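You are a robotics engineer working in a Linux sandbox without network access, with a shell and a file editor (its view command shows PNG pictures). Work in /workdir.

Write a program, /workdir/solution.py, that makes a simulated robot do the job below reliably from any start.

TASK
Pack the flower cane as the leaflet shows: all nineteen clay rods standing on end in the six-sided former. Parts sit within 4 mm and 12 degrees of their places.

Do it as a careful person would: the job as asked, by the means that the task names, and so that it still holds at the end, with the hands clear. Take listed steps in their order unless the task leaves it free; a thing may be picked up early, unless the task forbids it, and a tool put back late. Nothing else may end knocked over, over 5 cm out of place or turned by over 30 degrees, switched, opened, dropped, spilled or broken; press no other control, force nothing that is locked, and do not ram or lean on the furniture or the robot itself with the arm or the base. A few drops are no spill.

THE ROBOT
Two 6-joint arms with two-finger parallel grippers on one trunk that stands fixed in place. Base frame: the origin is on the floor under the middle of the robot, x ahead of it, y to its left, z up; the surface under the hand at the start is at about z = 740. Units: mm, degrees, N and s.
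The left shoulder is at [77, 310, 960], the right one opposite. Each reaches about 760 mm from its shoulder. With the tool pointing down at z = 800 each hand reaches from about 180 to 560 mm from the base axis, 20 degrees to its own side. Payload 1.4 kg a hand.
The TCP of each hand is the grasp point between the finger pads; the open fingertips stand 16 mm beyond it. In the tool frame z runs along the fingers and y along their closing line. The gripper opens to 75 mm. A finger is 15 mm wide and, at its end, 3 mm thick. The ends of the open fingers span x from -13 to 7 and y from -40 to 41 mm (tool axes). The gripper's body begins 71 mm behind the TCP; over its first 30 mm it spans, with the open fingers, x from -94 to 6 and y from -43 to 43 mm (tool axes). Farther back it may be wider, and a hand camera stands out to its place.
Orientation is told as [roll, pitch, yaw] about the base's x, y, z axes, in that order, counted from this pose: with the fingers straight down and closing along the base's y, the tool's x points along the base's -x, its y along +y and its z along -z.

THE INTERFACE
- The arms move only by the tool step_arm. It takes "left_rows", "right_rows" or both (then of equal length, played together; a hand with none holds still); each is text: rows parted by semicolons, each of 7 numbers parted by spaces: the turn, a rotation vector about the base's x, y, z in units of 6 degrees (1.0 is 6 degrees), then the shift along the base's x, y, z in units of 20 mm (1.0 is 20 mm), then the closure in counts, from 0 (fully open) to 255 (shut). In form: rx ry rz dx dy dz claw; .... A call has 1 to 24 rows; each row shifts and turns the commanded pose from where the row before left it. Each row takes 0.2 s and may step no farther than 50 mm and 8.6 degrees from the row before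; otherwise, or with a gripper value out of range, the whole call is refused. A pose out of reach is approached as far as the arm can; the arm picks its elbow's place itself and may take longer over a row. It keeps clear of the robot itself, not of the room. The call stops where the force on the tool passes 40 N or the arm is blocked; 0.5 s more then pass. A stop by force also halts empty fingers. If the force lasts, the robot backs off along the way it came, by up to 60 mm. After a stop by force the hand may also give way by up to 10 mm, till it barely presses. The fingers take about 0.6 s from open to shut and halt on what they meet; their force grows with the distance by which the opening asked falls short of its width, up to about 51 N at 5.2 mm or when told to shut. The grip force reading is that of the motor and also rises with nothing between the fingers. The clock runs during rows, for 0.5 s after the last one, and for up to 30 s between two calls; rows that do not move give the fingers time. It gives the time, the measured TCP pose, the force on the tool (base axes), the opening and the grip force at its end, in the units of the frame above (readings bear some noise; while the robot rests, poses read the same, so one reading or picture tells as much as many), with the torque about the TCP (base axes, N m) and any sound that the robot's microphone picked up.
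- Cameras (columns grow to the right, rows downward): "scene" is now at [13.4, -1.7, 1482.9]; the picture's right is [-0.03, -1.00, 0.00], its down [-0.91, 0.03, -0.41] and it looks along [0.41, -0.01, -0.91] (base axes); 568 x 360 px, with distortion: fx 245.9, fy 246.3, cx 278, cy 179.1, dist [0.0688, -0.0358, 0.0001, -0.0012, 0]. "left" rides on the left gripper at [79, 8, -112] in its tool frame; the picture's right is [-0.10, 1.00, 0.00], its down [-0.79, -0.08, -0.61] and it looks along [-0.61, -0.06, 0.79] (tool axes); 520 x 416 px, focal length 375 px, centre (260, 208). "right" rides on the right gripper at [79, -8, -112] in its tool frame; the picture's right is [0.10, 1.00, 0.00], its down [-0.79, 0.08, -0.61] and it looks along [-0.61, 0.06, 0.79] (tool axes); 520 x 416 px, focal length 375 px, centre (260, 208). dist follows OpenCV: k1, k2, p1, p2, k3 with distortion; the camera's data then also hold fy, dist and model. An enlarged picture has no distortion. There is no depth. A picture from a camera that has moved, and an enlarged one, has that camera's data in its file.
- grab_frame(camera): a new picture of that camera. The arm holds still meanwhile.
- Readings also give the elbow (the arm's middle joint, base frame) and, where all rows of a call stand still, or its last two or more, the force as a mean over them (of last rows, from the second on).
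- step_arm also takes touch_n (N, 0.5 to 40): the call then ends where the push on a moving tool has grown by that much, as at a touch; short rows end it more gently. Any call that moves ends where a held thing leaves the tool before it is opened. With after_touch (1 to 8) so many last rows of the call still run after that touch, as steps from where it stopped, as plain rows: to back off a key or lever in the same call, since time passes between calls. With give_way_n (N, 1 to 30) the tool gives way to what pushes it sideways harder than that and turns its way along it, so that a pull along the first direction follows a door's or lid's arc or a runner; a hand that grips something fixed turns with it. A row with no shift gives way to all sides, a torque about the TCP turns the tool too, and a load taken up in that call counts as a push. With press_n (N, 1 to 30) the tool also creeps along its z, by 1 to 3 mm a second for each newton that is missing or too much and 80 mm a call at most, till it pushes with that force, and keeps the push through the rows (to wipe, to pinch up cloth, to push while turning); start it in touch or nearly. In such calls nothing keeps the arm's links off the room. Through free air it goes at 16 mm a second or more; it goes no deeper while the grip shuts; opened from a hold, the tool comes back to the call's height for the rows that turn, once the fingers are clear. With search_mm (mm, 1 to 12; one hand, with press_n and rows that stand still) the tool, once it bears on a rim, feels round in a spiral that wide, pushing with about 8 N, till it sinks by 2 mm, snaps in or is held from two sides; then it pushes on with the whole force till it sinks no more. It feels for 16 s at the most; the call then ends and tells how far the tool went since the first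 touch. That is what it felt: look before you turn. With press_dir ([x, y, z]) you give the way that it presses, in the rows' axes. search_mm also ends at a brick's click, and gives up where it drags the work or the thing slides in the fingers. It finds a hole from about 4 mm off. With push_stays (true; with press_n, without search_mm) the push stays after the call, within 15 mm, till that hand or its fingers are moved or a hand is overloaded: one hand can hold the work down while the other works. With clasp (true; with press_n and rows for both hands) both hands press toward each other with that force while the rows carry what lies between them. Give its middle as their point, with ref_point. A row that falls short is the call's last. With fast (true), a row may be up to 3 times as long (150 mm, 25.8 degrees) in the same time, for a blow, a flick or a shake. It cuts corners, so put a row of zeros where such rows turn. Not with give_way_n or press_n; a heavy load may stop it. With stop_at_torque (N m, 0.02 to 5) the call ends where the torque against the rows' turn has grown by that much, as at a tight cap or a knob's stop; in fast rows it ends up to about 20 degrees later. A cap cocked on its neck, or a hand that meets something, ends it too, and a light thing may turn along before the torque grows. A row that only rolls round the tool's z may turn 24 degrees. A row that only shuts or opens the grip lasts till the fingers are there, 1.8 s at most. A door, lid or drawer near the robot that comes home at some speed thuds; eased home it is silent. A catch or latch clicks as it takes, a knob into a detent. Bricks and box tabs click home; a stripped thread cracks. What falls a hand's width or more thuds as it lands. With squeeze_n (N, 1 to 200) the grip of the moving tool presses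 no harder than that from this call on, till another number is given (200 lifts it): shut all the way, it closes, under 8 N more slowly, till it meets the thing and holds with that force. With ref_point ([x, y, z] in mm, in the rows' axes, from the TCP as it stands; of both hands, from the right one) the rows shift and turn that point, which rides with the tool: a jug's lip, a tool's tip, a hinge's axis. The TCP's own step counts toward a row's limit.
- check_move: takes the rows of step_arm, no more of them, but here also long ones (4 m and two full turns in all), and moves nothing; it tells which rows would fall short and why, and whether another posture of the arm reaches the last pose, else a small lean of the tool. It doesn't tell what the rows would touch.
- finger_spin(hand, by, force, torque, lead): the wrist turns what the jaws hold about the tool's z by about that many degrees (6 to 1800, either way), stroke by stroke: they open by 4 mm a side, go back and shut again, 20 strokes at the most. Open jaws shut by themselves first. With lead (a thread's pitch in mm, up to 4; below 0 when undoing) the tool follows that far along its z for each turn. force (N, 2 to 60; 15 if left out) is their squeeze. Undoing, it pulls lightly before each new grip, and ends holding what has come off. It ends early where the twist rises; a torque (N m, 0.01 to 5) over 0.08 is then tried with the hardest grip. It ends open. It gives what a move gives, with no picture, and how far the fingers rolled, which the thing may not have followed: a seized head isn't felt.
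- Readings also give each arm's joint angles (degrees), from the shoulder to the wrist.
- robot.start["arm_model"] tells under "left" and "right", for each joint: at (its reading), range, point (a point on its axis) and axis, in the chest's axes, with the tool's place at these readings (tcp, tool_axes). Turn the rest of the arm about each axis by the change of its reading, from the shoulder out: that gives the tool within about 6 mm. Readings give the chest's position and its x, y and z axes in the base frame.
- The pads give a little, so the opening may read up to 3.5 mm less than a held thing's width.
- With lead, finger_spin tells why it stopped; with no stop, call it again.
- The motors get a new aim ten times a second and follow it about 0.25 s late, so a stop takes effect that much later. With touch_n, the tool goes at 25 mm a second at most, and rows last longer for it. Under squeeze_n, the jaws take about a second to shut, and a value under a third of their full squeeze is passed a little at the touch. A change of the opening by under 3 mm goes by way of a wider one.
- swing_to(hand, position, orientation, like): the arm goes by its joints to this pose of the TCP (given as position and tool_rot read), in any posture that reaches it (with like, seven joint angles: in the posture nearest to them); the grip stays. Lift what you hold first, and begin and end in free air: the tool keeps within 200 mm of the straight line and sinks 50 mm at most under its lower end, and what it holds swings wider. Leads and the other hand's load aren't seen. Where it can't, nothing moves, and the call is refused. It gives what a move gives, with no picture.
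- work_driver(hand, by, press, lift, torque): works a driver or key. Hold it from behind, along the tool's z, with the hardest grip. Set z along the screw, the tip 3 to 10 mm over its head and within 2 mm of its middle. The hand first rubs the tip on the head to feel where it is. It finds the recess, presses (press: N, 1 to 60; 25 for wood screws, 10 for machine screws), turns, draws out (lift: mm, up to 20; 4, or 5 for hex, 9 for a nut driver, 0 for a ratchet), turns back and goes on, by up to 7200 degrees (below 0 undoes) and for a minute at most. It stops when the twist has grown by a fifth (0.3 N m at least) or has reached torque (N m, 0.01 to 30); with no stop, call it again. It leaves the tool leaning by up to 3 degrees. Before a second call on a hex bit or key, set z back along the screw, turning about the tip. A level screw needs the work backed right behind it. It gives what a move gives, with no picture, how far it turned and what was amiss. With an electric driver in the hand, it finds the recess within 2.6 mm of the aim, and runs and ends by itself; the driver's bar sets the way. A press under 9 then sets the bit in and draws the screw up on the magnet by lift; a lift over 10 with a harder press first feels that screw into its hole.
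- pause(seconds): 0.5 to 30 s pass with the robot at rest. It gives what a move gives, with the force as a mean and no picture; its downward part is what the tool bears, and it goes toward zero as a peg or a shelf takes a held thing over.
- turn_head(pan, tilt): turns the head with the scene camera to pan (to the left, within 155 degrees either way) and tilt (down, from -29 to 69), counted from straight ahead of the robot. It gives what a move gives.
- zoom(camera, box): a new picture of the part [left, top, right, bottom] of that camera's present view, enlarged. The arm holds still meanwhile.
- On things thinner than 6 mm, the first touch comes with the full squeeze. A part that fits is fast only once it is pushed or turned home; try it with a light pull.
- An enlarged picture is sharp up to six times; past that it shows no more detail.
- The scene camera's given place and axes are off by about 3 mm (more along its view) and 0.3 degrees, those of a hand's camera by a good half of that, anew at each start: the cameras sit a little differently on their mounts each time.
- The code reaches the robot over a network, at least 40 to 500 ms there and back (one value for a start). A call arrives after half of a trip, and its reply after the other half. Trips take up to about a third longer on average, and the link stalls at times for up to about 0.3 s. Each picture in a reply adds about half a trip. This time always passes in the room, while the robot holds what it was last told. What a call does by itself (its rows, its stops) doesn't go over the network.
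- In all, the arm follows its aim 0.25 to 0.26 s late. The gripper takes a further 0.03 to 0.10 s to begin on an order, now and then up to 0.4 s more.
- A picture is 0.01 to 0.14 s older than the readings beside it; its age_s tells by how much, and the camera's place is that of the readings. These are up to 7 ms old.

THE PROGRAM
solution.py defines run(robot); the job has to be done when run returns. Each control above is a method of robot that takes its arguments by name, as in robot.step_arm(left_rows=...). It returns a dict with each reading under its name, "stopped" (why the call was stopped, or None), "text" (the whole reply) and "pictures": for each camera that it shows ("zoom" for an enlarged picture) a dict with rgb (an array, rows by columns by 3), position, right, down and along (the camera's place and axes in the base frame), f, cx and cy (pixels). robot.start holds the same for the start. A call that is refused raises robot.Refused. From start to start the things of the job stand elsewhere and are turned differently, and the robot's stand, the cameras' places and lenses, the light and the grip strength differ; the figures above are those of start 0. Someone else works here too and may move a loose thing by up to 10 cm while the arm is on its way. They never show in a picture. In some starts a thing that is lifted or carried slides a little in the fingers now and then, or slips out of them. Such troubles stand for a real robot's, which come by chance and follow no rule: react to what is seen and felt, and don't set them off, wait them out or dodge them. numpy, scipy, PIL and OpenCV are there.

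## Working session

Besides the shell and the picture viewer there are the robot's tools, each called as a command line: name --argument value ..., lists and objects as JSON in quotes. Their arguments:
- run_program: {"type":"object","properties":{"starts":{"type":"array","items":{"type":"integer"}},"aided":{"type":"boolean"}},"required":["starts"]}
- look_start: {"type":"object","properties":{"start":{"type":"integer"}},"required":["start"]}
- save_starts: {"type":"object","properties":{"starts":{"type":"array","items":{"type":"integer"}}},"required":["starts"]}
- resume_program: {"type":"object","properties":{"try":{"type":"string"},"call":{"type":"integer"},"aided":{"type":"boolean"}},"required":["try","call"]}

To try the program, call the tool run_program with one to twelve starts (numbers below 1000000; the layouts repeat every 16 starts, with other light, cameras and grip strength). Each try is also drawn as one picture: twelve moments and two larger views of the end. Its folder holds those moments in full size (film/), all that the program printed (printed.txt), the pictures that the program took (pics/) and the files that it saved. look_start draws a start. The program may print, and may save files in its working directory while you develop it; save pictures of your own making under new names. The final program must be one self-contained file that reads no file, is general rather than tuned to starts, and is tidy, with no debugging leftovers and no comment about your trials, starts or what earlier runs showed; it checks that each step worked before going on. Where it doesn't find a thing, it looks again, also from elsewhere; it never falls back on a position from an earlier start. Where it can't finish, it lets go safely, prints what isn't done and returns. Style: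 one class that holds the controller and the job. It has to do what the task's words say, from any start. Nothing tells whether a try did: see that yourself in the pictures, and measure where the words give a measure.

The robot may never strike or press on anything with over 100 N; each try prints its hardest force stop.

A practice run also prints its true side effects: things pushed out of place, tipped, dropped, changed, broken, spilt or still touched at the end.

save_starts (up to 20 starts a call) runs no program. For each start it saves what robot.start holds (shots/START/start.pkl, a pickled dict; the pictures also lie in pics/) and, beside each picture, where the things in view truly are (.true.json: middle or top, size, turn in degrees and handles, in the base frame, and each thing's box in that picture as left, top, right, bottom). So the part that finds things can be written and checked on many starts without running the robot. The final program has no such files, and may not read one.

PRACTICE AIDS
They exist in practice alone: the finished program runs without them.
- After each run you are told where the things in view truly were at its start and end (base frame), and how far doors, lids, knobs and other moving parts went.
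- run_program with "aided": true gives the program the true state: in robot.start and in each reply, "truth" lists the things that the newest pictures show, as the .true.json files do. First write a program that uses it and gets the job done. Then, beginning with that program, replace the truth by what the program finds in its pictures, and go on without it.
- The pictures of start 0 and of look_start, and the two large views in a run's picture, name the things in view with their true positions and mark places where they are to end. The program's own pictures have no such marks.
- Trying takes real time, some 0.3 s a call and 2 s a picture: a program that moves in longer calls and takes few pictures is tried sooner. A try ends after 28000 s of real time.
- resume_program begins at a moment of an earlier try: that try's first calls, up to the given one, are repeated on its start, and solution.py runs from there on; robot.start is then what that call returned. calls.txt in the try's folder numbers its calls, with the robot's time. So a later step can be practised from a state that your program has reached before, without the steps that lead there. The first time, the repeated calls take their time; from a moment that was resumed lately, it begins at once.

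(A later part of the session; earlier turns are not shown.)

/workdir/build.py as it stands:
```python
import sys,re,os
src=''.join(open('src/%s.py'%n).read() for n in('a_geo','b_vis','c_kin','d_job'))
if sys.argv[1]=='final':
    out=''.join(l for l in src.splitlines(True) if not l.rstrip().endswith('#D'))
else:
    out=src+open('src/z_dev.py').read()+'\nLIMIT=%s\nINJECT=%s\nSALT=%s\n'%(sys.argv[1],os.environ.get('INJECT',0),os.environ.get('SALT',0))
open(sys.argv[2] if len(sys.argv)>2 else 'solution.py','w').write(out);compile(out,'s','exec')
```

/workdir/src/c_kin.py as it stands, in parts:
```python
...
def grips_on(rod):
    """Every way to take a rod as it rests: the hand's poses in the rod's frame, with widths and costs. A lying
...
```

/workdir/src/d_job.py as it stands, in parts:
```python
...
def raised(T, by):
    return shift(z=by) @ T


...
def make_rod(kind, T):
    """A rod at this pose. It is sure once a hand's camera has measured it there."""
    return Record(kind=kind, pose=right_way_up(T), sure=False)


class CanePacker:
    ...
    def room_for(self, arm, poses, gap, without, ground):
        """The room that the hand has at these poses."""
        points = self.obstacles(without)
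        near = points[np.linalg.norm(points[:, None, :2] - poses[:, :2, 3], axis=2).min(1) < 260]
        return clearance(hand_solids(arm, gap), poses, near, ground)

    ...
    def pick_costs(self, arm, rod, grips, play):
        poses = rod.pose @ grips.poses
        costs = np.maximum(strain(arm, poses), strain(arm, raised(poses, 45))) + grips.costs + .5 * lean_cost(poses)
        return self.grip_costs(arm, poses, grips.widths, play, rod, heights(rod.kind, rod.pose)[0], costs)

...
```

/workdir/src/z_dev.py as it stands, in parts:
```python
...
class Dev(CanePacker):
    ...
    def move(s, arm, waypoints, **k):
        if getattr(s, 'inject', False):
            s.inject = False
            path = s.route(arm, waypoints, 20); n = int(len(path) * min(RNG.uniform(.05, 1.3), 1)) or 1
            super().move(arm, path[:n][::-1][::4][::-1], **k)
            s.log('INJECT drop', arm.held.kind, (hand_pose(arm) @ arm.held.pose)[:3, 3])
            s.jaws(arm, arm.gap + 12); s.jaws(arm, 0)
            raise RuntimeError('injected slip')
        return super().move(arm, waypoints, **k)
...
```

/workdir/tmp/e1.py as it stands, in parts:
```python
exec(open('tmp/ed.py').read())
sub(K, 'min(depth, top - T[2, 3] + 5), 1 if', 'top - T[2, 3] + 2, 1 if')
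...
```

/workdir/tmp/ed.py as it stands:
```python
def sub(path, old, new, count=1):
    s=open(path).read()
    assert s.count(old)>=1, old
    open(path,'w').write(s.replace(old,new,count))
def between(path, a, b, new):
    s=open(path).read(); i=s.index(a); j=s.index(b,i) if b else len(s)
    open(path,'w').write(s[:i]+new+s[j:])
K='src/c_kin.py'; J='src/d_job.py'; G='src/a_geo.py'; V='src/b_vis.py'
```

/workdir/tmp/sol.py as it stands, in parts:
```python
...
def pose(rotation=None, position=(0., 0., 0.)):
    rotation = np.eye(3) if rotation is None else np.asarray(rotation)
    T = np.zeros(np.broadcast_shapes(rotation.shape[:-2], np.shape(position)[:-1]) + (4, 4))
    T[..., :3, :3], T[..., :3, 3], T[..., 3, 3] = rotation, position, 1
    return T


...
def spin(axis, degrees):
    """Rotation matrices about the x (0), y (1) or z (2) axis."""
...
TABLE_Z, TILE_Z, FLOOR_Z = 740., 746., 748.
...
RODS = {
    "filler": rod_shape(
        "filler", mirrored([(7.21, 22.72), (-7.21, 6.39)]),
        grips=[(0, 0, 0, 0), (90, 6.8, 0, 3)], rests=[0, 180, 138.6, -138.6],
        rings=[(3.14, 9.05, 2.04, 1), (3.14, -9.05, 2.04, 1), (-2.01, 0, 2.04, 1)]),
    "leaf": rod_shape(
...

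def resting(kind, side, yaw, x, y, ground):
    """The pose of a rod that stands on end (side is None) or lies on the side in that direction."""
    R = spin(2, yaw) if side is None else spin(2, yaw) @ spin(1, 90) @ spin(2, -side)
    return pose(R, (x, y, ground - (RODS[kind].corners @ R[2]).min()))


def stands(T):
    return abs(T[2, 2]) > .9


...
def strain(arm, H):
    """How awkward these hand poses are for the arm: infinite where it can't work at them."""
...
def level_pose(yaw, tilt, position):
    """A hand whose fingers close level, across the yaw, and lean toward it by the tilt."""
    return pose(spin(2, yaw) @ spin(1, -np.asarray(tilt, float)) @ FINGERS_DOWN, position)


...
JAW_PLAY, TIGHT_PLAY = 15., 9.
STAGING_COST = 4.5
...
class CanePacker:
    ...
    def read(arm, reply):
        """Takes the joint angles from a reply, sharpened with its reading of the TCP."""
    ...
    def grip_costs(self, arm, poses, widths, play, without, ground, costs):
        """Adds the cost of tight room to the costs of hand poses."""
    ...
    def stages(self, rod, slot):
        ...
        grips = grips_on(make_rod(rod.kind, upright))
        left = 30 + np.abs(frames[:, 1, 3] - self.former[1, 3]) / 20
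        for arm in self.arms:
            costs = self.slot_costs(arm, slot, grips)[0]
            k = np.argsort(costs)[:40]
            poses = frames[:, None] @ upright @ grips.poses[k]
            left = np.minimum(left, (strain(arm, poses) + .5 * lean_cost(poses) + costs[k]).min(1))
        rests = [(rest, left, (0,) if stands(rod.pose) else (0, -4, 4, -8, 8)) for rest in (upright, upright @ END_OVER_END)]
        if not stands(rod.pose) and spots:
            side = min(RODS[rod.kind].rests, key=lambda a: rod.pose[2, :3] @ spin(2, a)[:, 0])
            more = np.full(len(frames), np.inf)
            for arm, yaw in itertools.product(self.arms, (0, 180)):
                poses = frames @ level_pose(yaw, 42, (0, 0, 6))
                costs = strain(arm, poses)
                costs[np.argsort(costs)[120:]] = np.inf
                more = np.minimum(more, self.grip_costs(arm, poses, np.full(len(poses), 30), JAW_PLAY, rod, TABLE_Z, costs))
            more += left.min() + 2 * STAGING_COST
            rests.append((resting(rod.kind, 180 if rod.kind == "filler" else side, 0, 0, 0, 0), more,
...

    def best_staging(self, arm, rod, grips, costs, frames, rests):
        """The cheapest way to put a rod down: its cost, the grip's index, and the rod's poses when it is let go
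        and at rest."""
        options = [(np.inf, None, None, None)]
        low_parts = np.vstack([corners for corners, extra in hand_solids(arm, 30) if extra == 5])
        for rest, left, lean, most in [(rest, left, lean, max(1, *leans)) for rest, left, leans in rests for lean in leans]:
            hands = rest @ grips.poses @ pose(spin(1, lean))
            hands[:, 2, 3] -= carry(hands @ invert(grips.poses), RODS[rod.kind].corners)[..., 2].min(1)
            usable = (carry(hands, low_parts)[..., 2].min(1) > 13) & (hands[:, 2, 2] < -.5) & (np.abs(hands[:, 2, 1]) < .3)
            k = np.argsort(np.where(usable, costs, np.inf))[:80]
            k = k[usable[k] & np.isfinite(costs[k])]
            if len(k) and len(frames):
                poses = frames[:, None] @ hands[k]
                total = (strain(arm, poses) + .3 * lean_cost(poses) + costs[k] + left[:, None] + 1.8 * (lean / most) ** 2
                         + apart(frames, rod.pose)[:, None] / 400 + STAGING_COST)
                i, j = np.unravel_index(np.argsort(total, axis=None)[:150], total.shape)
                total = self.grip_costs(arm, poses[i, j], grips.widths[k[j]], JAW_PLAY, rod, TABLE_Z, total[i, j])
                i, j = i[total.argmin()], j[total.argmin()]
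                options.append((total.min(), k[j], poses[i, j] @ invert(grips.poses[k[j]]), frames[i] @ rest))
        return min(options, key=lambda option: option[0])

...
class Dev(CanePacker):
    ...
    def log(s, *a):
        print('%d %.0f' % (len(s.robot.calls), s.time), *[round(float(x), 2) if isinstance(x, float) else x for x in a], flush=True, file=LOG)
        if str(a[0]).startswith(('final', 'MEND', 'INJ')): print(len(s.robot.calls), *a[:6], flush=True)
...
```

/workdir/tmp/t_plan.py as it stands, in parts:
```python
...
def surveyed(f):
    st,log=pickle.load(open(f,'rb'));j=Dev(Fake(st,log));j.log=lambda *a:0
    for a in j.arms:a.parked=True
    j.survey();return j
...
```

```bash
cd /workdir && cat > tmp/e5.py <<'EOF'
exec(open('tmp/ed.py').read())
between(J, '''        if not stands(rod.pose) and spots:
            side = min''', '''    def best_staging(''', '''        if stands(rod.pose) or not spots:
            return frames, rests
        side = min(RODS[rod.kind].rests, key=lambda a: rod.pose[2, :3] @ spin(2, a)[:, 0])
        more = self.leaning_costs(rod, frames, 0) + left.min() + 2 * STAGING_COST
        if rod.kind != "filler":
            return frames, rests + [(resting(rod.kind, side), more, (0,))]
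        rests.append((resting("filler", 180), more, (0, -12, 12)))
        if side == 0:
            rests += [(resting("filler", slant), np.full(len(frames), more.min() + STAGING_COST), (-55, -45, 45, 55))
                      for slant in RODS["filler"].rests[2:]]
            rests.append((resting("filler", 0), self.leaning_costs(rod, frames, 90) + more.min() + 4 * STAGING_COST, (0,)))
        return frames, rests

    def leaning_costs(self, rod, frames, yaw):
        """What it costs to take the rod in each frame with a hand that leans far toward this yaw or away from it."""
        best = np.full(len(frames), np.inf)
        for arm, turn in itertools.product(self.arms, (yaw, yaw + 180)):
            poses = frames @ level_pose(turn, 42, (0, 0, 6))
            costs = strain(arm, poses)
            costs[np.argsort(costs)[120:]] = np.inf
            best = np.minimum(best, self.grip_costs(arm, poses, np.full(len(poses), 30), JAW_PLAY, rod, TABLE_Z, costs))
        return best

''')
sub(G,'def resting(kind, side, yaw, x, y, ground):','def resting(kind, side, yaw=0., x=0., y=0., ground=0.):')
EOF
python tmp/e5.py && python build.py 19 tmp/sol.py && (python tmp/t_lie.py 0 filler filler filler > tmp/o0.txt & python tmp/t_lie.py 1 filler filler filler > tmp/o1.txt; wait; cat tmp/o0.txt tmp/o1.txt)
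```

```text
101 filler -138.6 [ 455. -302.  756.] R25w34>[180]R40w44(8)>R0w14 6s
101 filler 0.0 [ 460. -427.  753.] R45w34(55)>[138]R20w34>[180]R40w44(8)>R0w14 9s
101 filler 180.0 [ 411. -377.  753.] R45w44(4)>R10w14 3s
110 filler 0.0 [ 455. -186.  753.] R45w34(55)>[-138]R20w34>[180]L45w44(4)>L20w14 12s
110 filler 138.6 [ 490. -176.  756.] R20w34>[180]L45w44(4)>L20w14 8s
110 filler -138.6 [422. -45. 756.] R25w34>[180]L45w44(4)>L10w14 8s
136 filler 138.6 [ 567. -224.  756.] R25w34>[180]R45w44(4)>R40w14 7s
136 filler 0.0 [ 557. -229.  753.] R10w34T>[0]R45w34(55)>[138]R20w34>[180]R45w44(4)>R40w14 17s
136 filler 0.0 [516. -77. 753.] R20w34>[0]R45w34(55)>[138]R25w34>[180]R45w44(4)>L0w14 17s
160 filler 180.0 [ 578. -289.  753.] R45w44(4)>R25w14 4s
160 filler 180.0 [ 492. -329.  753.] R45w44(8)>R25w14 3s
160 filler 0.0 [ 539. -376.  753.] FAIL 5s
162 filler -138.6 [ 382. -301.  756.] R20w34>[180]R45w44(4)>R5w14 5s
162 filler 0.0 [ 294. -351.  753.] R-40w34(55)>[138]R-10w34>[180]R45w44(4)>R5w14 8s
162 filler 0.0 [ 338. -213.  753.] R-40w34(55)>[-138]R-10w34>[180]R45w44(4)>R0w14 9s
166 filler 138.6 [ 452. -343.  756.] R-10w34>[180]R40w44(8)>R0w14 5s
166 filler 138.6 [ 510. -292.  756.] R25w34>[180]R40w44(8)>R0w14 6s
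166 filler 0.0 [ 518. -393.  753.] R40w34(55)>[-138]R5w34>[180]R40w44(8)>R0w14 9s
170 filler 138.6 [ 519. -293.  756.] R25w34>[180]R45w44(4)>R10w14 8s
170 filler 0.0 [ 494. -181.  753.] R45w34(55)>[138]R25w34>[180]R45w44(4)>R10w14 15s
170 filler 0.0 [ 609. -285.  753.] FAIL 6s
173 filler 0.0 [ 549. -276.  753.] R45w34(55)>[-138]R25w34>[180]R45w44(4)>R15w14 13s
173 filler 180.0 [ 618. -259.  753.] R30w34>[180]R45w44(4)>R15w14 9s
173 filler 180.0 [ 597. -258.  753.] R45w44(4)>R25w14 4s
103 filler 0.0 [ 519. -161.  753.] R45w34(55)>[-138]R5w34>[180]L45w44(4)>L15w14 9s
103 filler 138.6 [ 375. -231.  756.] R25w34>[180]L45w44(4)>R25w14 7s
103 filler 0.0 [ 465. -187.  753.] R45w34(55)>[-138]R5w34>[180]L45w44(4)>L25w14 9s
124 filler 180.0 [ 523. -263.  753.] R45w44(4)>R0w14 3s
124 filler -138.6 [ 456. -241.  756.] R-5w34>[180]R-35w44(8)>R15w14 6s
124 filler 0.0 [ 546. -310.  753.] R45w34(55)>[138]R25w34>[180]R45w44(4)>R0w14 8s
147 filler 0.0 [ 380. -231.  753.] R-40w34(55)>[-138]R-10w34>[180]R-35w44(8)>R35w14 13s
147 filler -138.6 [ 404. -296.  756.] R-10w34>[180]R-35w44(8)>R30w14 8s
147 filler 0.0 [ 430. -299.  753.] R-40w34(55)>[138]R-10w34>[180]R-35w44(8)>R0w14>R0w14>R0w14>R0w14>LOOP 16s
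161 filler 0.0 [ 453. -213.  753.] R45w34(55)>[138]R5w34>[180]R40w44(8)>R10w14 13s
161 filler 0.0 [ 446. -214.  753.] R45w34(55)>[138]R5w34>[180]R40w44(8)>R0w14 14s
161 filler 0.0 [ 449. -215.  753.] R45w34(55)>[138]R5w34>[180]R40w44(8)>L30w14 13s
164 filler 138.6 [ 497. -190.  756.] R25w34>[180]L45w44(4)>L25w14 8s
164 filler 138.6 [ 337. -246.  756.] R-10w34>[180]L45w44(4)>L25w14 8s
164 filler 138.6 [ 428. -248.  756.] R-10w34>[180]L45w44(4)>R25w14 8s
169 filler 0.0 [ 539. -400.  753.] R40w34(55)>[138]R5w34>[180]R45w44(4)>R10w14 12s
169 filler 0.0 [ 520. -276.  753.] R10w34>[0]R45w34(55)>[138]R20w34>[180]R45w44(4)>R10w14 17s
169 filler 0.0 [ 572. -277.  753.] R45w34(55)>[138]R20w34>[180]R45w44(4)>R0w14 13s
171 filler 0.0 [ 449. -425.  753.] R-15w34T>[0]R45w34(55)>[-138]R20w34>[180]R45w44(4)>R10w14 13s
171 filler 0.0 [ 501. -413.  753.] R45w34(55)>[-138]R20w34>[180]R45w44(4)>R0w14 9s
171 filler 0.0 [ 483. -361.  753.] R45w34(55)>[-138]R20w34>[180]R45w44(4)>R0w14 9s
175 filler 138.6 [ 435. -306.  756.] R10w34(12)>[180]L45w44(4)>R0w14 8s
175 filler -138.6 [ 528. -289.  756.] R20w34>[180]R45w44(4)>R10w14 8s
175 filler 0.0 [ 428. -203.  753.] R45w34(55)>[-138]R20w34>[180]R45w44(4)>L30w14 13s
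```

```bash
cd /workdir && cat > tmp/t_dbg2.py <<'EOF'
import sys,copy
exec(open('tmp/t_plan.py').read().split("if __name__=='__main__':\n for f")[0])
for name,xy in (('160',(539,-376)),('170',(609,-285))):
    f=glob.glob('runs/01[01]_start%s/log.pkl'%name)[0]
    j=surveyed(f);j.loose=[r for r in j.loose if r.kind!='filler']
    for yaw in range(0,180,15):
        r=make_rod('filler',resting('filler',0,yaw,*xy,746));g=grips_on(r);a=j.arms[1]
        P=r.pose@g.poses
        s=np.maximum(strain(a,P),strain(a,raised(P,45)))
        c=j.pick_costs(a,r,g,9)
        print(name,yaw,np.isfinite(s).sum(),np.isfinite(c).sum(),round(c.min(),1), np.round(j.room_for(a,P[np.isfinite(s)],43,r,746),0) if np.isfinite(s).any() else '')
EOF
python tmp/t_dbg2.py
```

```text
160 0 33 19 1.3 [ -6.  -6.  -4.  -3.  -2.  -1.   0.   2.   5.   7.   7.   7.   7.   7.  -2. -16.  -5.   2.   2.   4.   6.   7.   7.   7.   7.   7.   5.   3.   2.  -0.  -1.  -2.  -2.]
160 15 25 10 1.3 [ -6.  -5.  -3.  -1.  -2.   0.   2.   3.   5.   5.   5.  -2. -16.  -5.  -2.  -1.  -1.   1.   2.   3.   4.   3.   1.  -0.  -2.]
160 30 12 0 inf [ -5.  -4.  -2.  -2.  -3.  -2.  -2.  -2.  -0.  -0.  -2. -16.]
160 45 11 0 inf [ -4.  -3.  -3.  -2.  -2.  -3.  -3.  -3.  -3.  -2. -16.]
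160 60 11 0 inf [ -5.  -5.  -4.  -4.  -4.  -4.  -3.  -3.  -3.  -3. -16.]
160 75 11 0 inf [ -4.  -4.  -4.  -4.  -5.  -7.  -7.  -7.  -7.  -7. -16.]
160 90 11 0 inf [ -4.  -5.  -5.  -6.  -6.  -6.  -7.  -7.  -7.  -8. -16.]
160 105 11 0 inf [  1.   0.  -2.  -3.  -5.  -6.  -6.  -6.  -6.  -8. -16.]
160 120 11 3 1.9 [  5.   5.   3.   2.   0.  -1.  -3.  -4.  -7.  -8. -16.]
160 135 12 7 1.1 [  7.   7.   7.   7.   7.   5.   4.   3.   0.  -1.  -3. -16.]
160 150 26 21 1.0 [  7.   7.   7.   7.   7.   7.   7.   7.   7.   5.   4.  -2. -16.  -5.   4.   4.   5.   6.   6.   6.   7.   7.   7.   7.   7.   7.]
160 165 35 19 1.6 [  7.   7.   7.   7.   7.   7.   7.   7.   6.   5.   4.   4.   3.   2.   2.  -2. -16.  -5.   2.   2.   2.   2.   2.   2.   2.   3.   4.   4.   5.   6.   7.   7.   7.   7.   7.]
170 0 0 0 inf 
170 15 0 0 inf 
170 30 14 11 3.1 [  7.   7.   7.   7.  -1. -15.  -5.   6.   7.   7.   7.   7.   7.   7.]
170 45 7 5 1.8 [  7.   7.   7.   7.   7.  -1. -15.]
170 60 8 6 1.5 [  7.   7.   7.   7.   7.   7.  -1. -15.]
170 75 8 6 1.3 [  7.   7.   7.   7.   7.   7.  -1. -15.]
170 90 8 6 1.3 [  7.   7.   7.   7.   7.   7.  -1. -15.]
170 105 8 6 1.3 [  7.   7.   7.   5.   4.   5.  -1. -15.]
170 120 8 4 1.4 [  7.   7.   7.   4.  -5.  -6.  -6. -15.]
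170 135 7 3 2.2 [  7.   7.   2.  -6. -11. -11. -15.]
170 150 12 4 3.5 [  7.   7.  -1.  -2.  -3. -15. -21. -16.  -8.  -3.   3.   7.]
170 165 1 0 inf [-15.]
```

```bash
cd /workdir && (python tmp/t_plan.py 101 103 110 124 136 147 160 161 > tmp/o0.txt & python tmp/t_plan.py 162 164 166 169 170 171 173 175 > tmp/o1.txt; wait; cat tmp/o0.txt tmp/o1.txt)
```

```text
101 5 [ 468. -161.] 19 27 32s R10 R5 R0 R0 R0>R0 R5 R0>R10 R10 L45 L50 L0>R10 R-35ly(8)>R5 R5 R0 R0 R5 R25 R30 L45
103 7 [465.   5.] 19 35 28s R25 R0>L25 R15 R0>L20 R0 L45 R35 L15 L20 R20 R-25 L-10 L20 L25 L25 L15 L20 L45ly(4)>L15 L20
110 14 [465.  50.] 19 46 63s R30 R25 R0>L20 R0>L10 L40 R15>L0 R45 R25 R-10 L5>L15 L10>L5 L20 L0 L20 L0 L15 L5 L20 L45lyw>L45ly(4)>L0
124 12 [462. -96.] 19 27 30s R0 R15 R0>R15 R0 R15 R15 R20 R-10 L10>R20 L-20 L35 R45ly(4)>R0 R0 R10 R10 R5 R20 R25 L30
136 8 [521.  54.] 19 53 31s R40 R35 R5>L30 R35 R30>L20 R40>L20 L-20 R35 R15>L25 L25 L20 R45ly(4)>L20 L0>R40 L0>L25 L25 L25 L20 L25 L45
147 3 [561. -52.] 19 50 28s R40w R40 R20w R0>R35 R0>R30 R30 R35n R5>L40 R-20 L45 L10>R35 L10>R30 L-5>L45 R45 L10>R35 L25>R30 L45 L45 L40
160 0 [516. -98.] 19 52 32s R25w R25 R10>R25 R25 R25>R15 R25 R-20 R0n>R35 R30 R50 L10>R20 L45 L0>L45 R25 L0>R20 L5>R20 R40 R45 L40
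161 1 [471. -47.] 19 49 36s L45 R0>R20 R20 R5>R10 R10 R0 R30 R-15 L-5 L0>R20 L25 R40ly(8)>R5 L5>L30 L40 L30 L35 L0>R15 L25 L25
162 2 [ 470. -103.] 19 30 27s R0 R15 R5 R0>R5 R5 R-15 R20 R-15 R10 L0>R10 L35 L40 R0 R25 R25 R30 R40 L35 L35
164 4 [508.  -4.] 19 36 28s L35 R30 R35 L30 R25 R0>R25 R50 R25 R25 L0>L25 L25 L0>R25 L0>L30 R35 L0>L25 L35 L25 L0>R25 L30
166 6 [ 465. -152.] 19 37 36s R10 R0 R0>R10 R0>R0 R10 R15 R5>R10 R15 L40 R20 L0>R10 L0>R5 R15 R20 R25 L0>R5 L10>R0 L40 L40
169 9 [ 468. -146.] 19 57 33s R0 R10 R5>R10 R15 R20>R0 R20 R10 R10 R25 L40 L45 L10>R5 R25 R30 R30 L15>R5 L30>R0 L40 L40
170 10 [467. -49.] 19 51 35s R10>L30 R20 R20 R25>R10 R25 R30 R25 R0 L-10 R15 L30 L25 L0>L30 L0>R20 L30 L10>R10 L35 L25 L25
171 11 [ 467. -154.] 19 26 38s R0 R10 R0>R10 R5 R10>R0 R10 R0>R10 R5 R15 L45 L0>R0 L-5n>R5 R5 R5 R10 R20 R20 R25 L45ly(4)>R0
173 13 [ 512. -102.] 19 51 30s R25w R25 R10>R20 R25>R15 R25 R30 R40 L0>R35 R20 L10>R20 R35 L45 L0>L45 R30 L0>R20 R45 R35 L40 L40
175 15 [461. -54.] 19 43 32s R0>L30 R0>R20 R20 R10 R0>R10 R10 R25 R-15 L-10 R15 L30 L25 L0>L30 L5>R15 L30 L30 L35 L25 L25
```

```bash
cd /workdir && sed -i 's/min(RNG.uniform(.05, 1.3), 1)/RNG.uniform(.03, .6)/' src/z_dev.py && INJECT=0.2 SALT=1 python build.py 19 && tail -4 solution.py
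```

```text
LIMIT=19
INJECT=0.2
SALT=1
```

run_program --starts '[208,209,213,216,218,219,220,222]' --aided true

```text
start 208: the program ran to its end; ended at 3251 s after 1387 calls; force stops 0; side effects: none; picture: runs/024_start208/film.png
truly, at the start (base frame, mm): petal rod middle [451.0, 44.0, 763.0], turned -76.0 degrees; petal rod middle [429.0, 97.0, 763.0], turned -79.0 degrees; petal rod middle [407.0, 149.0, 763.0], turned -78.0 degrees; petal rod middle [520.0, 73.0, 763.0], turned -58.0 degrees; petal rod middle [498.0, 126.0, 763.0], turned -75.0 degrees; petal rod middle [476.0, 178.0, 763.0], turned -70.0 degrees; leaf rod middle [384.0, 204.0, 763.0], turned -79.0 degrees; leaf rod middle [453.0, 233.0, 763.0], turned -70.0 degrees; leaf rod middle [361.0, 258.0, 763.0], turned -79.0 degrees; leaf rod middle [524.0, -411.0, 763.0], turned -72.0 degrees; leaf rod middle [598.0, -401.0, 763.0], turned -84.0 degrees; leaf rod middle [365.0, -475.0, 757.0], turned 169.0 degrees; filler rod middle [500.0, -239.0, 763.0], turned -94.0 degrees; filler rod middle [508.0, -296.0, 763.0], turned -77.0 degrees; filler rod middle [516.0, -352.0, 763.0], turned -90.0 degrees; filler rod middle [580.0, -228.0, 763.0], turned -86.0 degrees
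truly, at the end (base frame, mm): petal rod middle [534.0, -90.0, 765.0], turned 30.0 degrees; petal rod middle [533.0, -111.0, 765.0], turned -30.0 degrees; petal rod middle [517.0, -80.0, 765.0], turned 91.0 degrees; petal rod middle [516.0, -121.0, 765.0], turned -90.0 degrees; petal rod middle [499.0, -110.0, 765.0], turned -29.0 degrees; petal rod middle [497.0, -89.0, 765.0], turned 151.0 degrees; leaf rod middle [553.0, -100.0, 765.0], turned 0.0 degrees; leaf rod middle [496.0, -67.0, 765.0], turned 122.0 degrees; leaf rod middle [534.0, -133.0, 765.0], turned -60.0 degrees; leaf rod middle [534.0, -67.0, 765.0], turned 62.0 degrees; leaf rod middle [496.0, -133.0, 765.0], turned -124.0 degrees; leaf rod middle [477.0, -100.0, 765.0], turned -177.0 degrees; filler rod middle [548.0, -81.0, 765.0], turned 30.0 degrees; filler rod middle [516.0, -62.0, 765.0], turned 90.0 degrees; filler rod middle [548.0, -118.0, 765.0], turned -30.0 degrees; filler rod middle [516.0, -138.0, 765.0], turned -90.0 degrees
263 INJECT drop leaf [ 466.28 -203.93  820.93]
Setback: injected slip.
335 INJECT drop leaf [ 603.86 -331.33  821.29]
Setback: injected slip.
441 MEND repack filler -90 [ 0.46 -4.46  0.    0.   -0.29]
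441 MEND filler -90 [ 0.46 -4.46  0.    0.   -0.29] right cost 1.0 gap 20.8
454 MEND repack filler -90 [ 0.3  -4.24  0.    0.    0.18]
454 MEND filler -90 [ 0.3  -4.24  0.    0.    0.18] right cost 0.9 gap 21.1
468 MEND filler -90 [ 0.37 -4.21  0.    0.    0.13] right cost 0.0 gap 0.0
479 MEND filler -90 [ 0.46 -4.1   0.    0.    0.19] right cost 0.9 gap 20.7
492 MEND repack leaf 0 [-1.51  0.51  0.    0.   -0.26]
492 MEND leaf 0 [-1.51  0.51  0.    0.   -0.26] right cost 0.8 gap 37.4
552 MEND repack leaf 120 [-5.29  0.13  0.    0.   -2.19]
552 MEND leaf 120 [-5.29  0.13  0.    0.   -2.19] right cost 0.3 gap 44.9
Setback: the fingers didn't close on the leaf rod.
Setback: the fingers didn't close on the leaf rod.
670 INJECT drop leaf [ 465.23 -211.51  792.73]
Setback: injected slip.
Setback: the left arm stopped: stopped in row 5 (left hand): the held thing left the tool; the commanded pose is now the measured one.
Setback: the right arm stopped: stopped in row 8 (right hand): the held thing left the tool; the commanded pose is now the measured one.
865 MEND petal -30 [-1.52 -1.66  0.    0.    1.71] right cost 0.7 gap 46.0
911 INJECT drop petal [436.19  33.58 827.22]
Setback: injected slip.
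1009 MEND petal 150 [-1.26  0.62  0.    0.    1.75] right cost 0.6 gap 45.5
Setback: no petal rod can be taken.
Setback: a petal rod isn't found.
Setback: no petal rod can be taken.
Setback: no petal rod can be taken.
Setback: no petal rod can be taken.
Setback: a petal rod isn't found.
Setback: no petal rod can be taken.
Setback: a petal rod isn't found.
Not done: 1 x petal not packed; 1 x centre not packed.
1387 final [1.22 1.88 0.   0.   3.35] mends 8 setbacks 37
wall 3655 cpu 303

start 209: the program ran to its end; ended at 2107 s after 912 calls; force stops 0; side effects: none; picture: runs/024_start209/film.png
truly, at the start (base frame, mm): petal rod middle [480.0, 104.0, 763.0], turned -91.0 degrees; petal rod middle [472.0, 161.0, 763.0], turned -94.0 degrees; petal rod middle [465.0, 217.0, 763.0], turned -93.0 degrees; petal rod middle [587.0, 123.0, 763.0], turned -170.0 degrees; petal rod middle [547.0, 171.0, 763.0], turned -90.0 degrees; petal rod middle [539.0, 227.0, 763.0], turned -86.0 degrees; leaf rod middle [457.0, 276.0, 763.0], turned -94.0 degrees; leaf rod middle [531.0, 285.0, 763.0], turned -85.0 degrees; leaf rod middle [449.0, 334.0, 763.0], turned -94.0 degrees; leaf rod middle [399.0, -361.0, 763.0], turned -73.0 degrees; leaf rod middle [473.0, -352.0, 763.0], turned -85.0 degrees; leaf rod middle [382.0, -468.0, 746.0], turned -172.0 degrees; filler rod middle [361.0, -193.0, 763.0], turned -19.0 degrees; filler rod middle [385.0, -246.0, 763.0], turned -78.0 degrees; filler rod middle [413.0, -305.0, 763.0], turned -86.0 degrees; filler rod middle [485.0, -181.0, 763.0], turned -122.0 degrees
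truly, at the end (base frame, mm): petal rod middle [480.0, 104.0, 763.0], turned -91.0 degrees; petal rod middle [472.0, 161.0, 763.0], turned -94.0 degrees; petal rod middle [465.0, 217.0, 763.0], turned -93.0 degrees; petal rod middle [587.0, 123.0, 763.0], turned -170.0 degrees; petal rod middle [547.0, 171.0, 763.0], turned -90.0 degrees; petal rod middle [539.0, 227.0, 763.0], turned -86.0 degrees; leaf rod middle [457.0, 276.0, 763.0], turned -94.0 degrees; leaf rod middle [531.0, 285.0, 763.0], turned -85.0 degrees; leaf rod middle [449.0, 334.0, 763.0], turned -94.0 degrees; leaf rod middle [399.0, -361.0, 763.0], turned -73.0 degrees; leaf rod middle [484.0, -40.0, 759.0], turned 45.0 degrees; leaf rod middle [382.0, -468.0, 746.0], turned -172.0 degrees; filler rod middle [433.0, -69.0, 765.0], turned -150.0 degrees; filler rod middle [498.0, -70.0, 765.0], turned -30.0 degrees; filler rod middle [466.0, -12.0, 765.0], turned 91.0 degrees; filler rod middle [497.0, -28.0, 765.0], turned 30.0 degrees
48 INJECT drop filler [ 428.38 -131.44  807.18]
Setback: injected slip.
258 INJECT drop filler [ 350.48 -122.29  786.31]
Setback: injected slip.
334 INJECT drop filler [358.37  18.2  826.28]
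Setback: injected slip.
434 MEND repack filler 30 [0.36 3.83 0.   0.   0.21]
434 MEND filler 30 [0.36 3.83 0.   0.   0.21] left cost 0.7 gap 20.9
446 MEND repack filler 30 [0.14 3.85 0.   0.   0.47]
446 MEND filler 30 [0.14 3.85 0.   0.   0.47] left cost 0.7 gap 21.4
458 MEND filler 30 [ 0.34  3.89  0.    0.   -0.26] left cost 0.3 gap 0.0
Setback: no leaf rod can be taken.
Setback: no leaf rod can be taken.
Setback: no leaf rod can be taken.
Setback: no leaf rod can be taken.
Setback: no leaf rod can be taken.
Setback: no leaf rod can be taken.
Setback: no leaf rod can be taken.
Setback: no leaf rod can be taken.
Setback: no leaf rod can be taken.
Setback: no leaf rod can be taken.
Setback: no leaf rod can be taken.
Setback: no leaf rod can be taken.
Setback: no leaf rod can be taken.
Setback: no leaf rod can be taken.
Setback: no leaf rod can be taken.
Setback: no leaf rod can be taken.
Setback: no leaf rod can be taken.
Setback: no leaf rod can be taken.
Setback: no leaf rod can be taken.
Setback: no leaf rod can be taken.
Setback: no leaf rod can be taken.
Setback: no leaf rod can be taken.
Setback: no leaf rod can be taken.
Setback: no leaf rod can be taken.
Setback: no leaf rod can be taken.
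Setback: no leaf rod can be taken.
Setback: no leaf rod can be taken.
Not done: 6 x leaf not packed; 6 x petal not packed; 1 x centre not packed.
912 final [0.68 3.01 0.   0.   0.83] mends 3 setbacks 30
wall 2423 cpu 456

start 213: the program ran to its end; ended at 2188 s after 968 calls; force stops 0; side effects: none; picture: runs/024_start213/film.png
truly, at the start (base frame, mm): petal rod middle [303.0, 42.0, 763.0], turned -120.0 degrees; petal rod middle [325.0, 95.0, 763.0], turned -123.0 degrees; petal rod middle [346.0, 147.0, 763.0], turned -122.0 degrees; petal rod middle [373.0, 14.0, 763.0], turned -102.0 degrees; petal rod middle [394.0, 67.0, 763.0], turned -119.0 degrees; petal rod middle [415.0, 120.0, 763.0], turned -115.0 degrees; leaf rod middle [368.0, 202.0, 763.0], turned -123.0 degrees; leaf rod middle [393.0, 269.0, 763.0], turned -125.0 degrees; leaf rod middle [349.0, -445.0, 763.0], turned -99.0 degrees; leaf rod middle [420.0, -470.0, 763.0], turned -111.0 degrees; leaf rod middle [261.0, -522.0, 746.0], turned -60.0 degrees; filler rod middle [406.0, -282.0, 763.0], turned -121.0 degrees; filler rod middle [387.0, -336.0, 763.0], turned -104.0 degrees; filler rod middle [369.0, -389.0, 763.0], turned -116.0 degrees; filler rod middle [482.0, -308.0, 763.0], turned -112.0 degrees; filler rod middle [444.0, -416.0, 763.0], turned -109.0 degrees
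truly, at the end (base frame, mm): petal rod middle [465.0, -129.0, 765.0], turned 90.0 degrees; petal rod middle [484.0, -139.0, 765.0], turned 30.0 degrees; petal rod middle [466.0, -171.0, 765.0], turned -90.0 degrees; petal rod middle [446.0, -140.0, 765.0], turned 150.0 degrees; petal rod middle [483.0, -160.0, 765.0], turned -27.0 degrees; petal rod middle [446.0, -160.0, 765.0], turned -150.0 degrees; leaf rod middle [503.0, -149.0, 765.0], turned 1.0 degrees; leaf rod middle [446.0, -183.0, 765.0], turned -119.0 degrees; leaf rod middle [446.0, -117.0, 765.0], turned 120.0 degrees; leaf rod middle [484.0, -117.0, 765.0], turned 60.0 degrees; leaf rod middle [484.0, -183.0, 765.0], turned -59.0 degrees; leaf rod middle [427.0, -150.0, 765.0], turned 180.0 degrees; filler rod middle [431.0, -132.0, 765.0], turned 150.0 degrees; filler rod middle [465.0, -188.0, 765.0], turned -90.0 degrees; filler rod middle [498.0, -169.0, 765.0], turned -30.0 degrees; filler rod middle [432.0, -168.0, 765.0], turned -150.0 degrees
161 INJECT drop filler [ 423.22 -274.55  808.51]
Setback: injected slip.
190 INJECT drop filler [ 394.61 -340.35  811.88]
Setback: injected slip.
330 INJECT drop leaf [ 428.73 -475.67  830.93]
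Setback: injected slip.
Setback: the leaf rod isn't where it was.
479 INJECT drop leaf [409.88 209.39 827.19]
Setback: injected slip.
527 INJECT drop leaf [ 294.85 -273.28  805.09]
Setback: injected slip.
Setback: the left arm stopped: stopped in row 6 (left hand): the held thing left the tool; the commanded pose is now the measured one.
686 INJECT drop petal [342.98  82.87 833.52]
Setback: injected slip.
745 INJECT drop petal [382.64  43.1  830.97]
Setback: injected slip.
816 INJECT drop petal [411.57  48.32 829.99]
Setback: injected slip.
All nineteen rods stand in their places.
968 final [1.21 1.74 0.   0.   3.03] mends 0 setbacks 10
wall 2285 cpu 151

start 216: the program ran to its end; ended at 2433 s after 1039 calls; force stops 0; side effects: none; picture: runs/024_start216/film.png
truly, at the start (base frame, mm): petal rod middle [356.0, 241.0, 763.0], turned -126.0 degrees; petal rod middle [382.0, 292.0, 763.0], turned -129.0 degrees; petal rod middle [408.0, 342.0, 763.0], turned -128.0 degrees; petal rod middle [422.0, 207.0, 763.0], turned -108.0 degrees; petal rod middle [449.0, 257.0, 763.0], turned -125.0 degrees; petal rod middle [475.0, 308.0, 763.0], turned -121.0 degrees; leaf rod middle [435.0, 395.0, 763.0], turned -129.0 degrees; leaf rod middle [502.0, 360.0, 763.0], turned -120.0 degrees; leaf rod middle [462.0, 447.0, 763.0], turned -129.0 degrees; leaf rod middle [452.0, -244.0, 763.0], turned -103.0 degrees; leaf rod middle [522.0, -273.0, 763.0], turned -114.0 degrees; leaf rod middle [370.0, -283.0, 746.0], turned 55.0 degrees; filler rod middle [518.0, -84.0, 763.0], turned -124.0 degrees; filler rod middle [481.0, -125.0, 763.0], turned 69.0 degrees; filler rod middle [475.0, -189.0, 763.0], turned -120.0 degrees; filler rod middle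 [592.0, -114.0, 763.0], turned -116.0 degrees
truly, at the end (base frame, mm): petal rod middle [497.0, 61.0, 765.0], turned 150.0 degrees; petal rod middle [496.0, 40.0, 765.0], turned -150.0 degrees; petal rod middle [516.0, 29.0, 765.0], turned -90.0 degrees; petal rod middle [534.0, 40.0, 765.0], turned -30.0 degrees; petal rod middle [534.0, 60.0, 765.0], turned 30.0 degrees; petal rod middle [516.0, 71.0, 765.0], turned 90.0 degrees; leaf rod middle [534.0, 83.0, 765.0], turned 60.0 degrees; leaf rod middle [477.0, 50.0, 765.0], turned 180.0 degrees; leaf rod middle [496.0, 17.0, 765.0], turned -120.0 degrees; leaf rod middle [553.0, 50.0, 765.0], turned 0.0 degrees; leaf rod middle [534.0, 17.0, 765.0], turned -62.0 degrees; leaf rod middle [495.0, 83.0, 765.0], turned 119.0 degrees; filler rod middle [482.0, 32.0, 765.0], turned -150.0 degrees; filler rod middle [547.0, 71.0, 765.0], turned 30.0 degrees; filler rod middle [482.0, 69.0, 765.0], turned 150.0 degrees; filler rod middle [514.0, 88.0, 765.0], turned 90.0 degrees
308 MEND repack leaf -60 [-1.57  0.2   0.    0.   -3.86]
308 MEND leaf -60 [-1.57  0.2   0.    0.   -3.86] right cost 0.8 gap 37.5
Setback: the leaf rod isn't where it was.
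535 INJECT drop petal [452.28 161.46 843.47]
Setback: injected slip.
563 INJECT drop petal [503.41 240.93 826.6 ]
Setback: injected slip.
591 INJECT drop petal [462.89 211.45 836.53]
Setback: injected slip.
663 INJECT drop petal [394.88 116.64 820.18]
Setback: injected slip.
789 INJECT drop petal [474.55 190.28 825.9 ]
Setback: injected slip.
818 INJECT drop petal [370.99 135.95 785.43]
Setback: injected slip.
866 INJECT drop petal [365.15 231.12 818.82]
Setback: injected slip.
944 INJECT drop petal [412.33  67.11 825.24]
Setback: injected slip.
All nineteen rods stand in their places.
1039 final [1.13 1.68 0.   0.   1.41] mends 1 setbacks 9
wall 2554 cpu 202

start 218: the program ran to its end; ended at 2561 s after 1068 calls; force stops 0; side effects: none; picture: runs/024_start218/film.png
truly, at the start (base frame, mm): petal rod middle [433.0, 103.0, 763.0], turned -94.0 degrees; petal rod middle [429.0, 159.0, 763.0], turned -97.0 degrees; petal rod middle [424.0, 216.0, 763.0], turned -96.0 degrees; petal rod middle [508.0, 108.0, 763.0], turned -76.0 degrees; petal rod middle [504.0, 165.0, 763.0], turned -93.0 degrees; petal rod middle [499.0, 222.0, 763.0], turned -89.0 degrees; leaf rod middle [420.0, 275.0, 763.0], turned -97.0 degrees; leaf rod middle [495.0, 281.0, 763.0], turned -88.0 degrees; leaf rod middle [415.0, 334.0, 763.0], turned -97.0 degrees; leaf rod middle [502.0, -366.0, 763.0], turned -84.0 degrees; leaf rod middle [577.0, -372.0, 763.0], turned -95.0 degrees; leaf rod middle [498.0, -425.0, 763.0], turned -107.0 degrees; filler rod middle [514.0, -194.0, 763.0], turned -106.0 degrees; filler rod middle [510.0, -251.0, 763.0], turned -89.0 degrees; filler rod middle [522.0, -306.0, 763.0], turned 71.0 degrees; filler rod middle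 [594.0, -199.0, 763.0], turned -97.0 degrees
truly, at the end (base frame, mm): petal rod middle [483.0, -61.0, 765.0], turned -30.0 degrees; petal rod middle [465.0, -29.0, 765.0], turned 90.0 degrees; petal rod middle [482.0, -40.0, 765.0], turned 30.0 degrees; petal rod middle [447.0, -60.0, 765.0], turned -150.0 degrees; petal rod middle [465.0, -71.0, 765.0], turned -90.0 degrees; petal rod middle [447.0, -38.0, 765.0], turned 150.0 degrees; leaf rod middle [446.0, -83.0, 765.0], turned -120.0 degrees; leaf rod middle [427.0, -50.0, 765.0], turned -179.0 degrees; leaf rod middle [446.0, -17.0, 765.0], turned 121.0 degrees; leaf rod middle [484.0, -17.0, 765.0], turned 59.0 degrees; leaf rod middle [483.0, -83.0, 765.0], turned -60.0 degrees; leaf rod middle [503.0, -50.0, 765.0], turned 1.0 degrees; filler rod middle [465.0, -12.0, 765.0], turned 90.0 degrees; filler rod middle [497.0, -31.0, 765.0], turned 30.0 degrees; filler rod middle [432.0, -69.0, 765.0], turned -150.0 degrees; filler rod middle [465.0, -88.0, 765.0], turned -90.0 degrees
91 INJECT drop filler [ 511.26 -150.27  828.44]
Setback: injected slip.
419 INJECT drop leaf [ 495.32 -427.12  819.26]
Setback: injected slip.
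451 INJECT drop leaf [ 572.05 -370.99  821.99]
Setback: injected slip.
515 INJECT drop leaf [412.56 276.74 823.77]
Setback: injected slip.
709 MEND petal -30 [-1.03 -0.9  -0.    0.   -0.02] right cost 1.7 gap 44.7
761 INJECT drop petal [366.75  81.56 804.61]
Setback: injected slip.
817 INJECT drop petal [495.29 221.65 813.71]
Setback: injected slip.
869 INJECT drop petal [375.73  67.31 823.01]
Setback: injected slip.
962 MEND petal 150 [-1.31 -0.64 -0.    0.    0.24] right cost 0.6 gap 45.3
1021 INJECT drop centre [496.56 307.4  823.08]
Setback: injected slip.
All nineteen rods stand in their places.
1068 final [1.06 1.2  0.   0.   0.93] mends 2 setbacks 8
wall 2669 cpu 184

start 219: the program ran to its end; ended at 2986 s after 1272 calls; force stops 0; side effects: none; picture: runs/024_start219/film.png
truly, at the start (base frame, mm): petal rod middle [328.0, 1.0, 763.0], turned -102.0 degrees; petal rod middle [331.0, 58.0, 763.0], turned -105.0 degrees; petal rod middle [335.0, 115.0, 763.0], turned -104.0 degrees; petal rod middle [403.0, -4.0, 763.0], turned -84.0 degrees; petal rod middle [406.0, 53.0, 763.0], turned -101.0 degrees; petal rod middle [410.0, 110.0, 763.0], turned -97.0 degrees; leaf rod middle [339.0, 173.0, 763.0], turned -105.0 degrees; leaf rod middle [414.0, 169.0, 763.0], turned -96.0 degrees; leaf rod middle [343.0, 232.0, 763.0], turned -105.0 degrees; leaf rod middle [424.0, -453.0, 763.0], turned -83.0 degrees; leaf rod middle [499.0, -457.0, 763.0], turned -94.0 degrees; leaf rod middle [314.0, -456.0, 757.0], turned -67.0 degrees; filler rod middle [433.0, -280.0, 763.0], turned -105.0 degrees; filler rod middle [430.0, -337.0, 763.0], turned -88.0 degrees; filler rod middle [427.0, -394.0, 763.0], turned -100.0 degrees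; filler rod middle [513.0, -284.0, 763.0], turned -96.0 degrees
truly, at the end (base frame, mm): petal rod middle [484.0, -160.0, 765.0], turned -30.0 degrees; petal rod middle [483.0, -139.0, 765.0], turned 30.0 degrees; petal rod middle [464.0, -129.0, 765.0], turned 90.0 degrees; petal rod middle [447.0, -139.0, 765.0], turned 149.0 degrees; petal rod middle [467.0, -169.0, 765.0], turned -90.0 degrees; petal rod middle [447.0, -160.0, 765.0], turned -150.0 degrees; leaf rod middle [485.0, -181.0, 765.0], turned -60.0 degrees; leaf rod middle [503.0, -150.0, 765.0], turned 0.0 degrees; leaf rod middle [446.0, -117.0, 765.0], turned 120.0 degrees; leaf rod middle [484.0, -117.0, 765.0], turned 60.0 degrees; leaf rod middle [448.0, -181.0, 765.0], turned -120.0 degrees; leaf rod middle [428.0, -149.0, 765.0], turned 180.0 degrees; filler rod middle [432.0, -131.0, 765.0], turned 150.0 degrees; filler rod middle [467.0, -186.0, 765.0], turned -91.0 degrees; filler rod middle [465.0, -112.0, 765.0], turned 90.0 degrees; filler rod middle [433.0, -170.0, 765.0], turned -150.0 degrees
70 INJECT drop filler [ 402.11 -279.99  810.  ]
Setback: injected slip.
Setback: the right arm stopped: stopped in row 9 (right hand): the held thing left the tool; the commanded pose is now the measured one.
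216 INJECT drop filler [ 512.07 -287.18  805.86]
Setback: injected slip.
370 INJECT drop leaf [ 308.48 -449.87  803.01]
Setback: injected slip.
Setback: the right arm stopped: stopped in row 13 (right hand): the held thing left the tool; the commanded pose is now the measured one.
678 INJECT drop leaf [ 291.9  -278.04  822.26]
Setback: injected slip.
736 INJECT drop petal [426.5  -51.14 833.01]
Setback: injected slip.
820 INJECT drop petal [327.45  -1.58 810.38]
Setback: injected slip.
869 MEND petal 30 [-1.08  1.54 -0.    0.    3.75] right cost 0.6 gap 45.4
925 INJECT drop petal [420.86  22.48 829.1 ]
Setback: injected slip.
974 MEND petal -90 [-1.81 -0.99  0.    0.    2.22] right cost 0.6 gap 46.7
1011 MEND petal -150 [-1.88 -0.15 -0.    0.   -0.35] right cost 2.1 gap 46.5
1025 MEND repack leaf -120 [-1.8   2.45  0.    0.   -0.19]
1025 MEND leaf -120 [-1.8   2.45  0.    0.   -0.19] right cost 9.0 gap 38.0
1039 MEND repack leaf -120 [-1.8   0.24 -0.    0.   -1.72]
1039 MEND leaf -120 [-1.8   0.24 -0.    0.   -1.72] right cost 0.0 gap 0.0
1085 INJECT drop centre [266.84 107.28 827.29]
Setback: injected slip.
1164 INJECT drop centre [331.96  82.35 808.77]
Setback: injected slip.
1194 INJECT drop centre [402.07 -29.47 831.85]
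Setback: injected slip.
All nineteen rods stand in their places.
1272 final [1.67 2.13 0.   0.   0.92] mends 7 setbacks 12
wall 3380 cpu 261

start 220: the program ran to its end; ended at 2378 s after 1104 calls; force stops 0; side effects: none; picture: runs/024_start220/film.png
truly, at the start (base frame, mm): petal rod middle [258.0, 41.0, 763.0], turned -123.0 degrees; petal rod middle [282.0, 92.0, 763.0], turned -126.0 degrees; petal rod middle [306.0, 144.0, 763.0], turned -125.0 degrees; petal rod middle [326.0, 9.0, 763.0], turned -106.0 degrees; petal rod middle [350.0, 61.0, 763.0], turned -123.0 degrees; petal rod middle [374.0, 112.0, 763.0], turned -118.0 degrees; leaf rod middle [331.0, 197.0, 763.0], turned -126.0 degrees; leaf rod middle [399.0, 166.0, 763.0], turned -117.0 degrees; leaf rod middle [356.0, 251.0, 763.0], turned -127.0 degrees; leaf rod middle [431.0, -411.0, 763.0], turned -93.0 degrees; leaf rod middle [504.0, -428.0, 763.0], turned -105.0 degrees; leaf rod middle [361.0, -432.0, 746.0], turned 58.0 degrees; filler rod middle [470.0, -242.0, 763.0], turned -115.0 degrees; filler rod middle [457.0, -298.0, 763.0], turned -98.0 degrees; filler rod middle [444.0, -353.0, 763.0], turned -111.0 degrees; filler rod middle [548.0, -261.0, 763.0], turned -107.0 degrees
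truly, at the end (base frame, mm): petal rod middle [465.0, -121.0, 765.0], turned -90.0 degrees; petal rod middle [483.0, -89.0, 765.0], turned 30.0 degrees; petal rod middle [447.0, -89.0, 765.0], turned 150.0 degrees; petal rod middle [484.0, -110.0, 765.0], turned -30.0 degrees; petal rod middle [466.0, -79.0, 765.0], turned 90.0 degrees; petal rod middle [447.0, -111.0, 765.0], turned -150.0 degrees; leaf rod middle [445.0, -67.0, 765.0], turned 117.0 degrees; leaf rod middle [484.0, -133.0, 765.0], turned -58.0 degrees; leaf rod middle [446.0, -133.0, 765.0], turned -120.0 degrees; leaf rod middle [484.0, -67.0, 765.0], turned 60.0 degrees; leaf rod middle [502.0, -99.0, 765.0], turned -1.0 degrees; leaf rod middle [427.0, -101.0, 765.0], turned 179.0 degrees; filler rod middle [498.0, -80.0, 765.0], turned 30.0 degrees; filler rod middle [432.0, -119.0, 765.0], turned -150.0 degrees; filler rod middle [498.0, -119.0, 765.0], turned -30.0 degrees; filler rod middle [465.0, -138.0, 765.0], turned -90.0 degrees
71 INJECT drop filler [ 463.26 -286.88  806.61]
Setback: injected slip.
101 INJECT drop filler [ 533.86 -317.22  821.31]
Setback: injected slip.
Setback: the filler rod isn't where it was.
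304 INJECT drop filler [ 290.38 -283.28  797.55]
Setback: injected slip.
334 INJECT drop filler [ 302.05 -271.82  800.89]
Setback: injected slip.
377 INJECT drop filler [ 327.95 -199.83  812.26]
Setback: injected slip.
Setback: the filler rod isn't where it was.
441 INJECT drop filler [ 395.06 -272.2   792.56]
Setback: injected slip.
667 MEND repack leaf 120 [-2.15  2.29  0.    0.    0.34]
667 MEND leaf 120 [-2.15  2.29  0.    0.    0.34] right cost 0.3 gap 38.7
692 INJECT drop leaf [432.99 143.68 849.65]
Setback: injected slip.
Setback: the right arm stopped: stopped in row 8 (right hand): the held thing left the tool; the commanded pose is now the measured one.
Setback: the fingers didn't close on the leaf rod.
790 INJECT drop leaf [ 319.13 -244.21  835.31]
Setback: injected slip.
1006 INJECT drop petal [257.91  39.2  815.39]
Setback: injected slip.
All nineteen rods stand in their places.
1104 final [1.16 1.   0.   0.   2.89] mends 1 setbacks 13
wall 2543 cpu 216

start 222: the program ran to its end; ended at 2254 s after 956 calls; force stops 0; side effects: none; picture: runs/024_start222/film.png
truly, at the start (base frame, mm): petal rod middle [470.0, 225.0, 763.0], turned -102.0 degrees; petal rod middle [474.0, 282.0, 763.0], turned -105.0 degrees; petal rod middle [478.0, 338.0, 763.0], turned -104.0 degrees; petal rod middle [545.0, 220.0, 763.0], turned -84.0 degrees; petal rod middle [549.0, 277.0, 763.0], turned -101.0 degrees; petal rod middle [553.0, 334.0, 763.0], turned -97.0 degrees; leaf rod middle [482.0, 397.0, 763.0], turned -105.0 degrees; leaf rod middle [556.0, 392.0, 763.0], turned -96.0 degrees; leaf rod middle [485.0, 456.0, 763.0], turned -106.0 degrees; leaf rod middle [436.0, -248.0, 763.0], turned -78.0 degrees; leaf rod middle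 [511.0, -246.0, 763.0], turned -89.0 degrees; leaf rod middle [326.0, -301.0, 757.0], turned 72.0 degrees; filler rod middle [430.0, -75.0, 763.0], turned -100.0 degrees; filler rod middle [432.0, -132.0, 763.0], turned -83.0 degrees; filler rod middle [434.0, -189.0, 763.0], turned -95.0 degrees; filler rod middle [510.0, -72.0, 763.0], turned -91.0 degrees
truly, at the end (base frame, mm): petal rod middle [483.0, 39.0, 765.0], turned -30.0 degrees; petal rod middle [447.0, 39.0, 765.0], turned -151.0 degrees; petal rod middle [483.0, 59.0, 765.0], turned 30.0 degrees; petal rod middle [466.0, 30.0, 765.0], turned -91.0 degrees; petal rod middle [466.0, 70.0, 765.0], turned 91.0 degrees; petal rod middle [446.0, 60.0, 765.0], turned 150.0 degrees; leaf rod middle [502.0, 49.0, 765.0], turned 0.0 degrees; leaf rod middle [484.0, 18.0, 765.0], turned -61.0 degrees; leaf rod middle [446.0, 18.0, 765.0], turned -120.0 degrees; leaf rod middle [484.0, 83.0, 765.0], turned 60.0 degrees; leaf rod middle [446.0, 83.0, 765.0], turned 120.0 degrees; leaf rod middle [427.0, 51.0, 765.0], turned 180.0 degrees; filler rod middle [432.0, 30.0, 765.0], turned -150.0 degrees; filler rod middle [463.0, 12.0, 765.0], turned -90.0 degrees; filler rod middle [497.0, 69.0, 765.0], turned 29.0 degrees; filler rod middle [464.0, 88.0, 765.0], turned 90.0 degrees
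94 INJECT drop filler [424.91 -75.11 806.48]
Setback: injected slip.
125 INJECT drop filler [ 370.38 -152.75  805.47]
Setback: injected slip.
203 INJECT drop filler [490.87 -30.14 835.92]
Setback: injected slip.
304 INJECT drop filler [ 312.78 -153.17  782.26]
Setback: injected slip.
457 MEND repack leaf 0 [-1.52  1.49  0.    0.    0.33]
457 MEND leaf 0 [-1.52  1.49  0.    0.    0.33] left cost 0.6 gap 37.4
577 INJECT drop leaf [393.3   32.38 827.15]
Setback: injected slip.
681 INJECT drop petal [468.57 206.82 830.65]
Setback: injected slip.
726 MEND petal 30 [ -0.58   0.21   0.     0.   -13.75] left cost 0.6 gap 45.7
751 INJECT drop petal [477.05 267.25 826.65]
Setback: injected slip.
All nineteen rods stand in their places.
956 final [1.12 1.44 0.   0.   1.28] mends 2 setbacks 7
wall 2437 cpu 215
```

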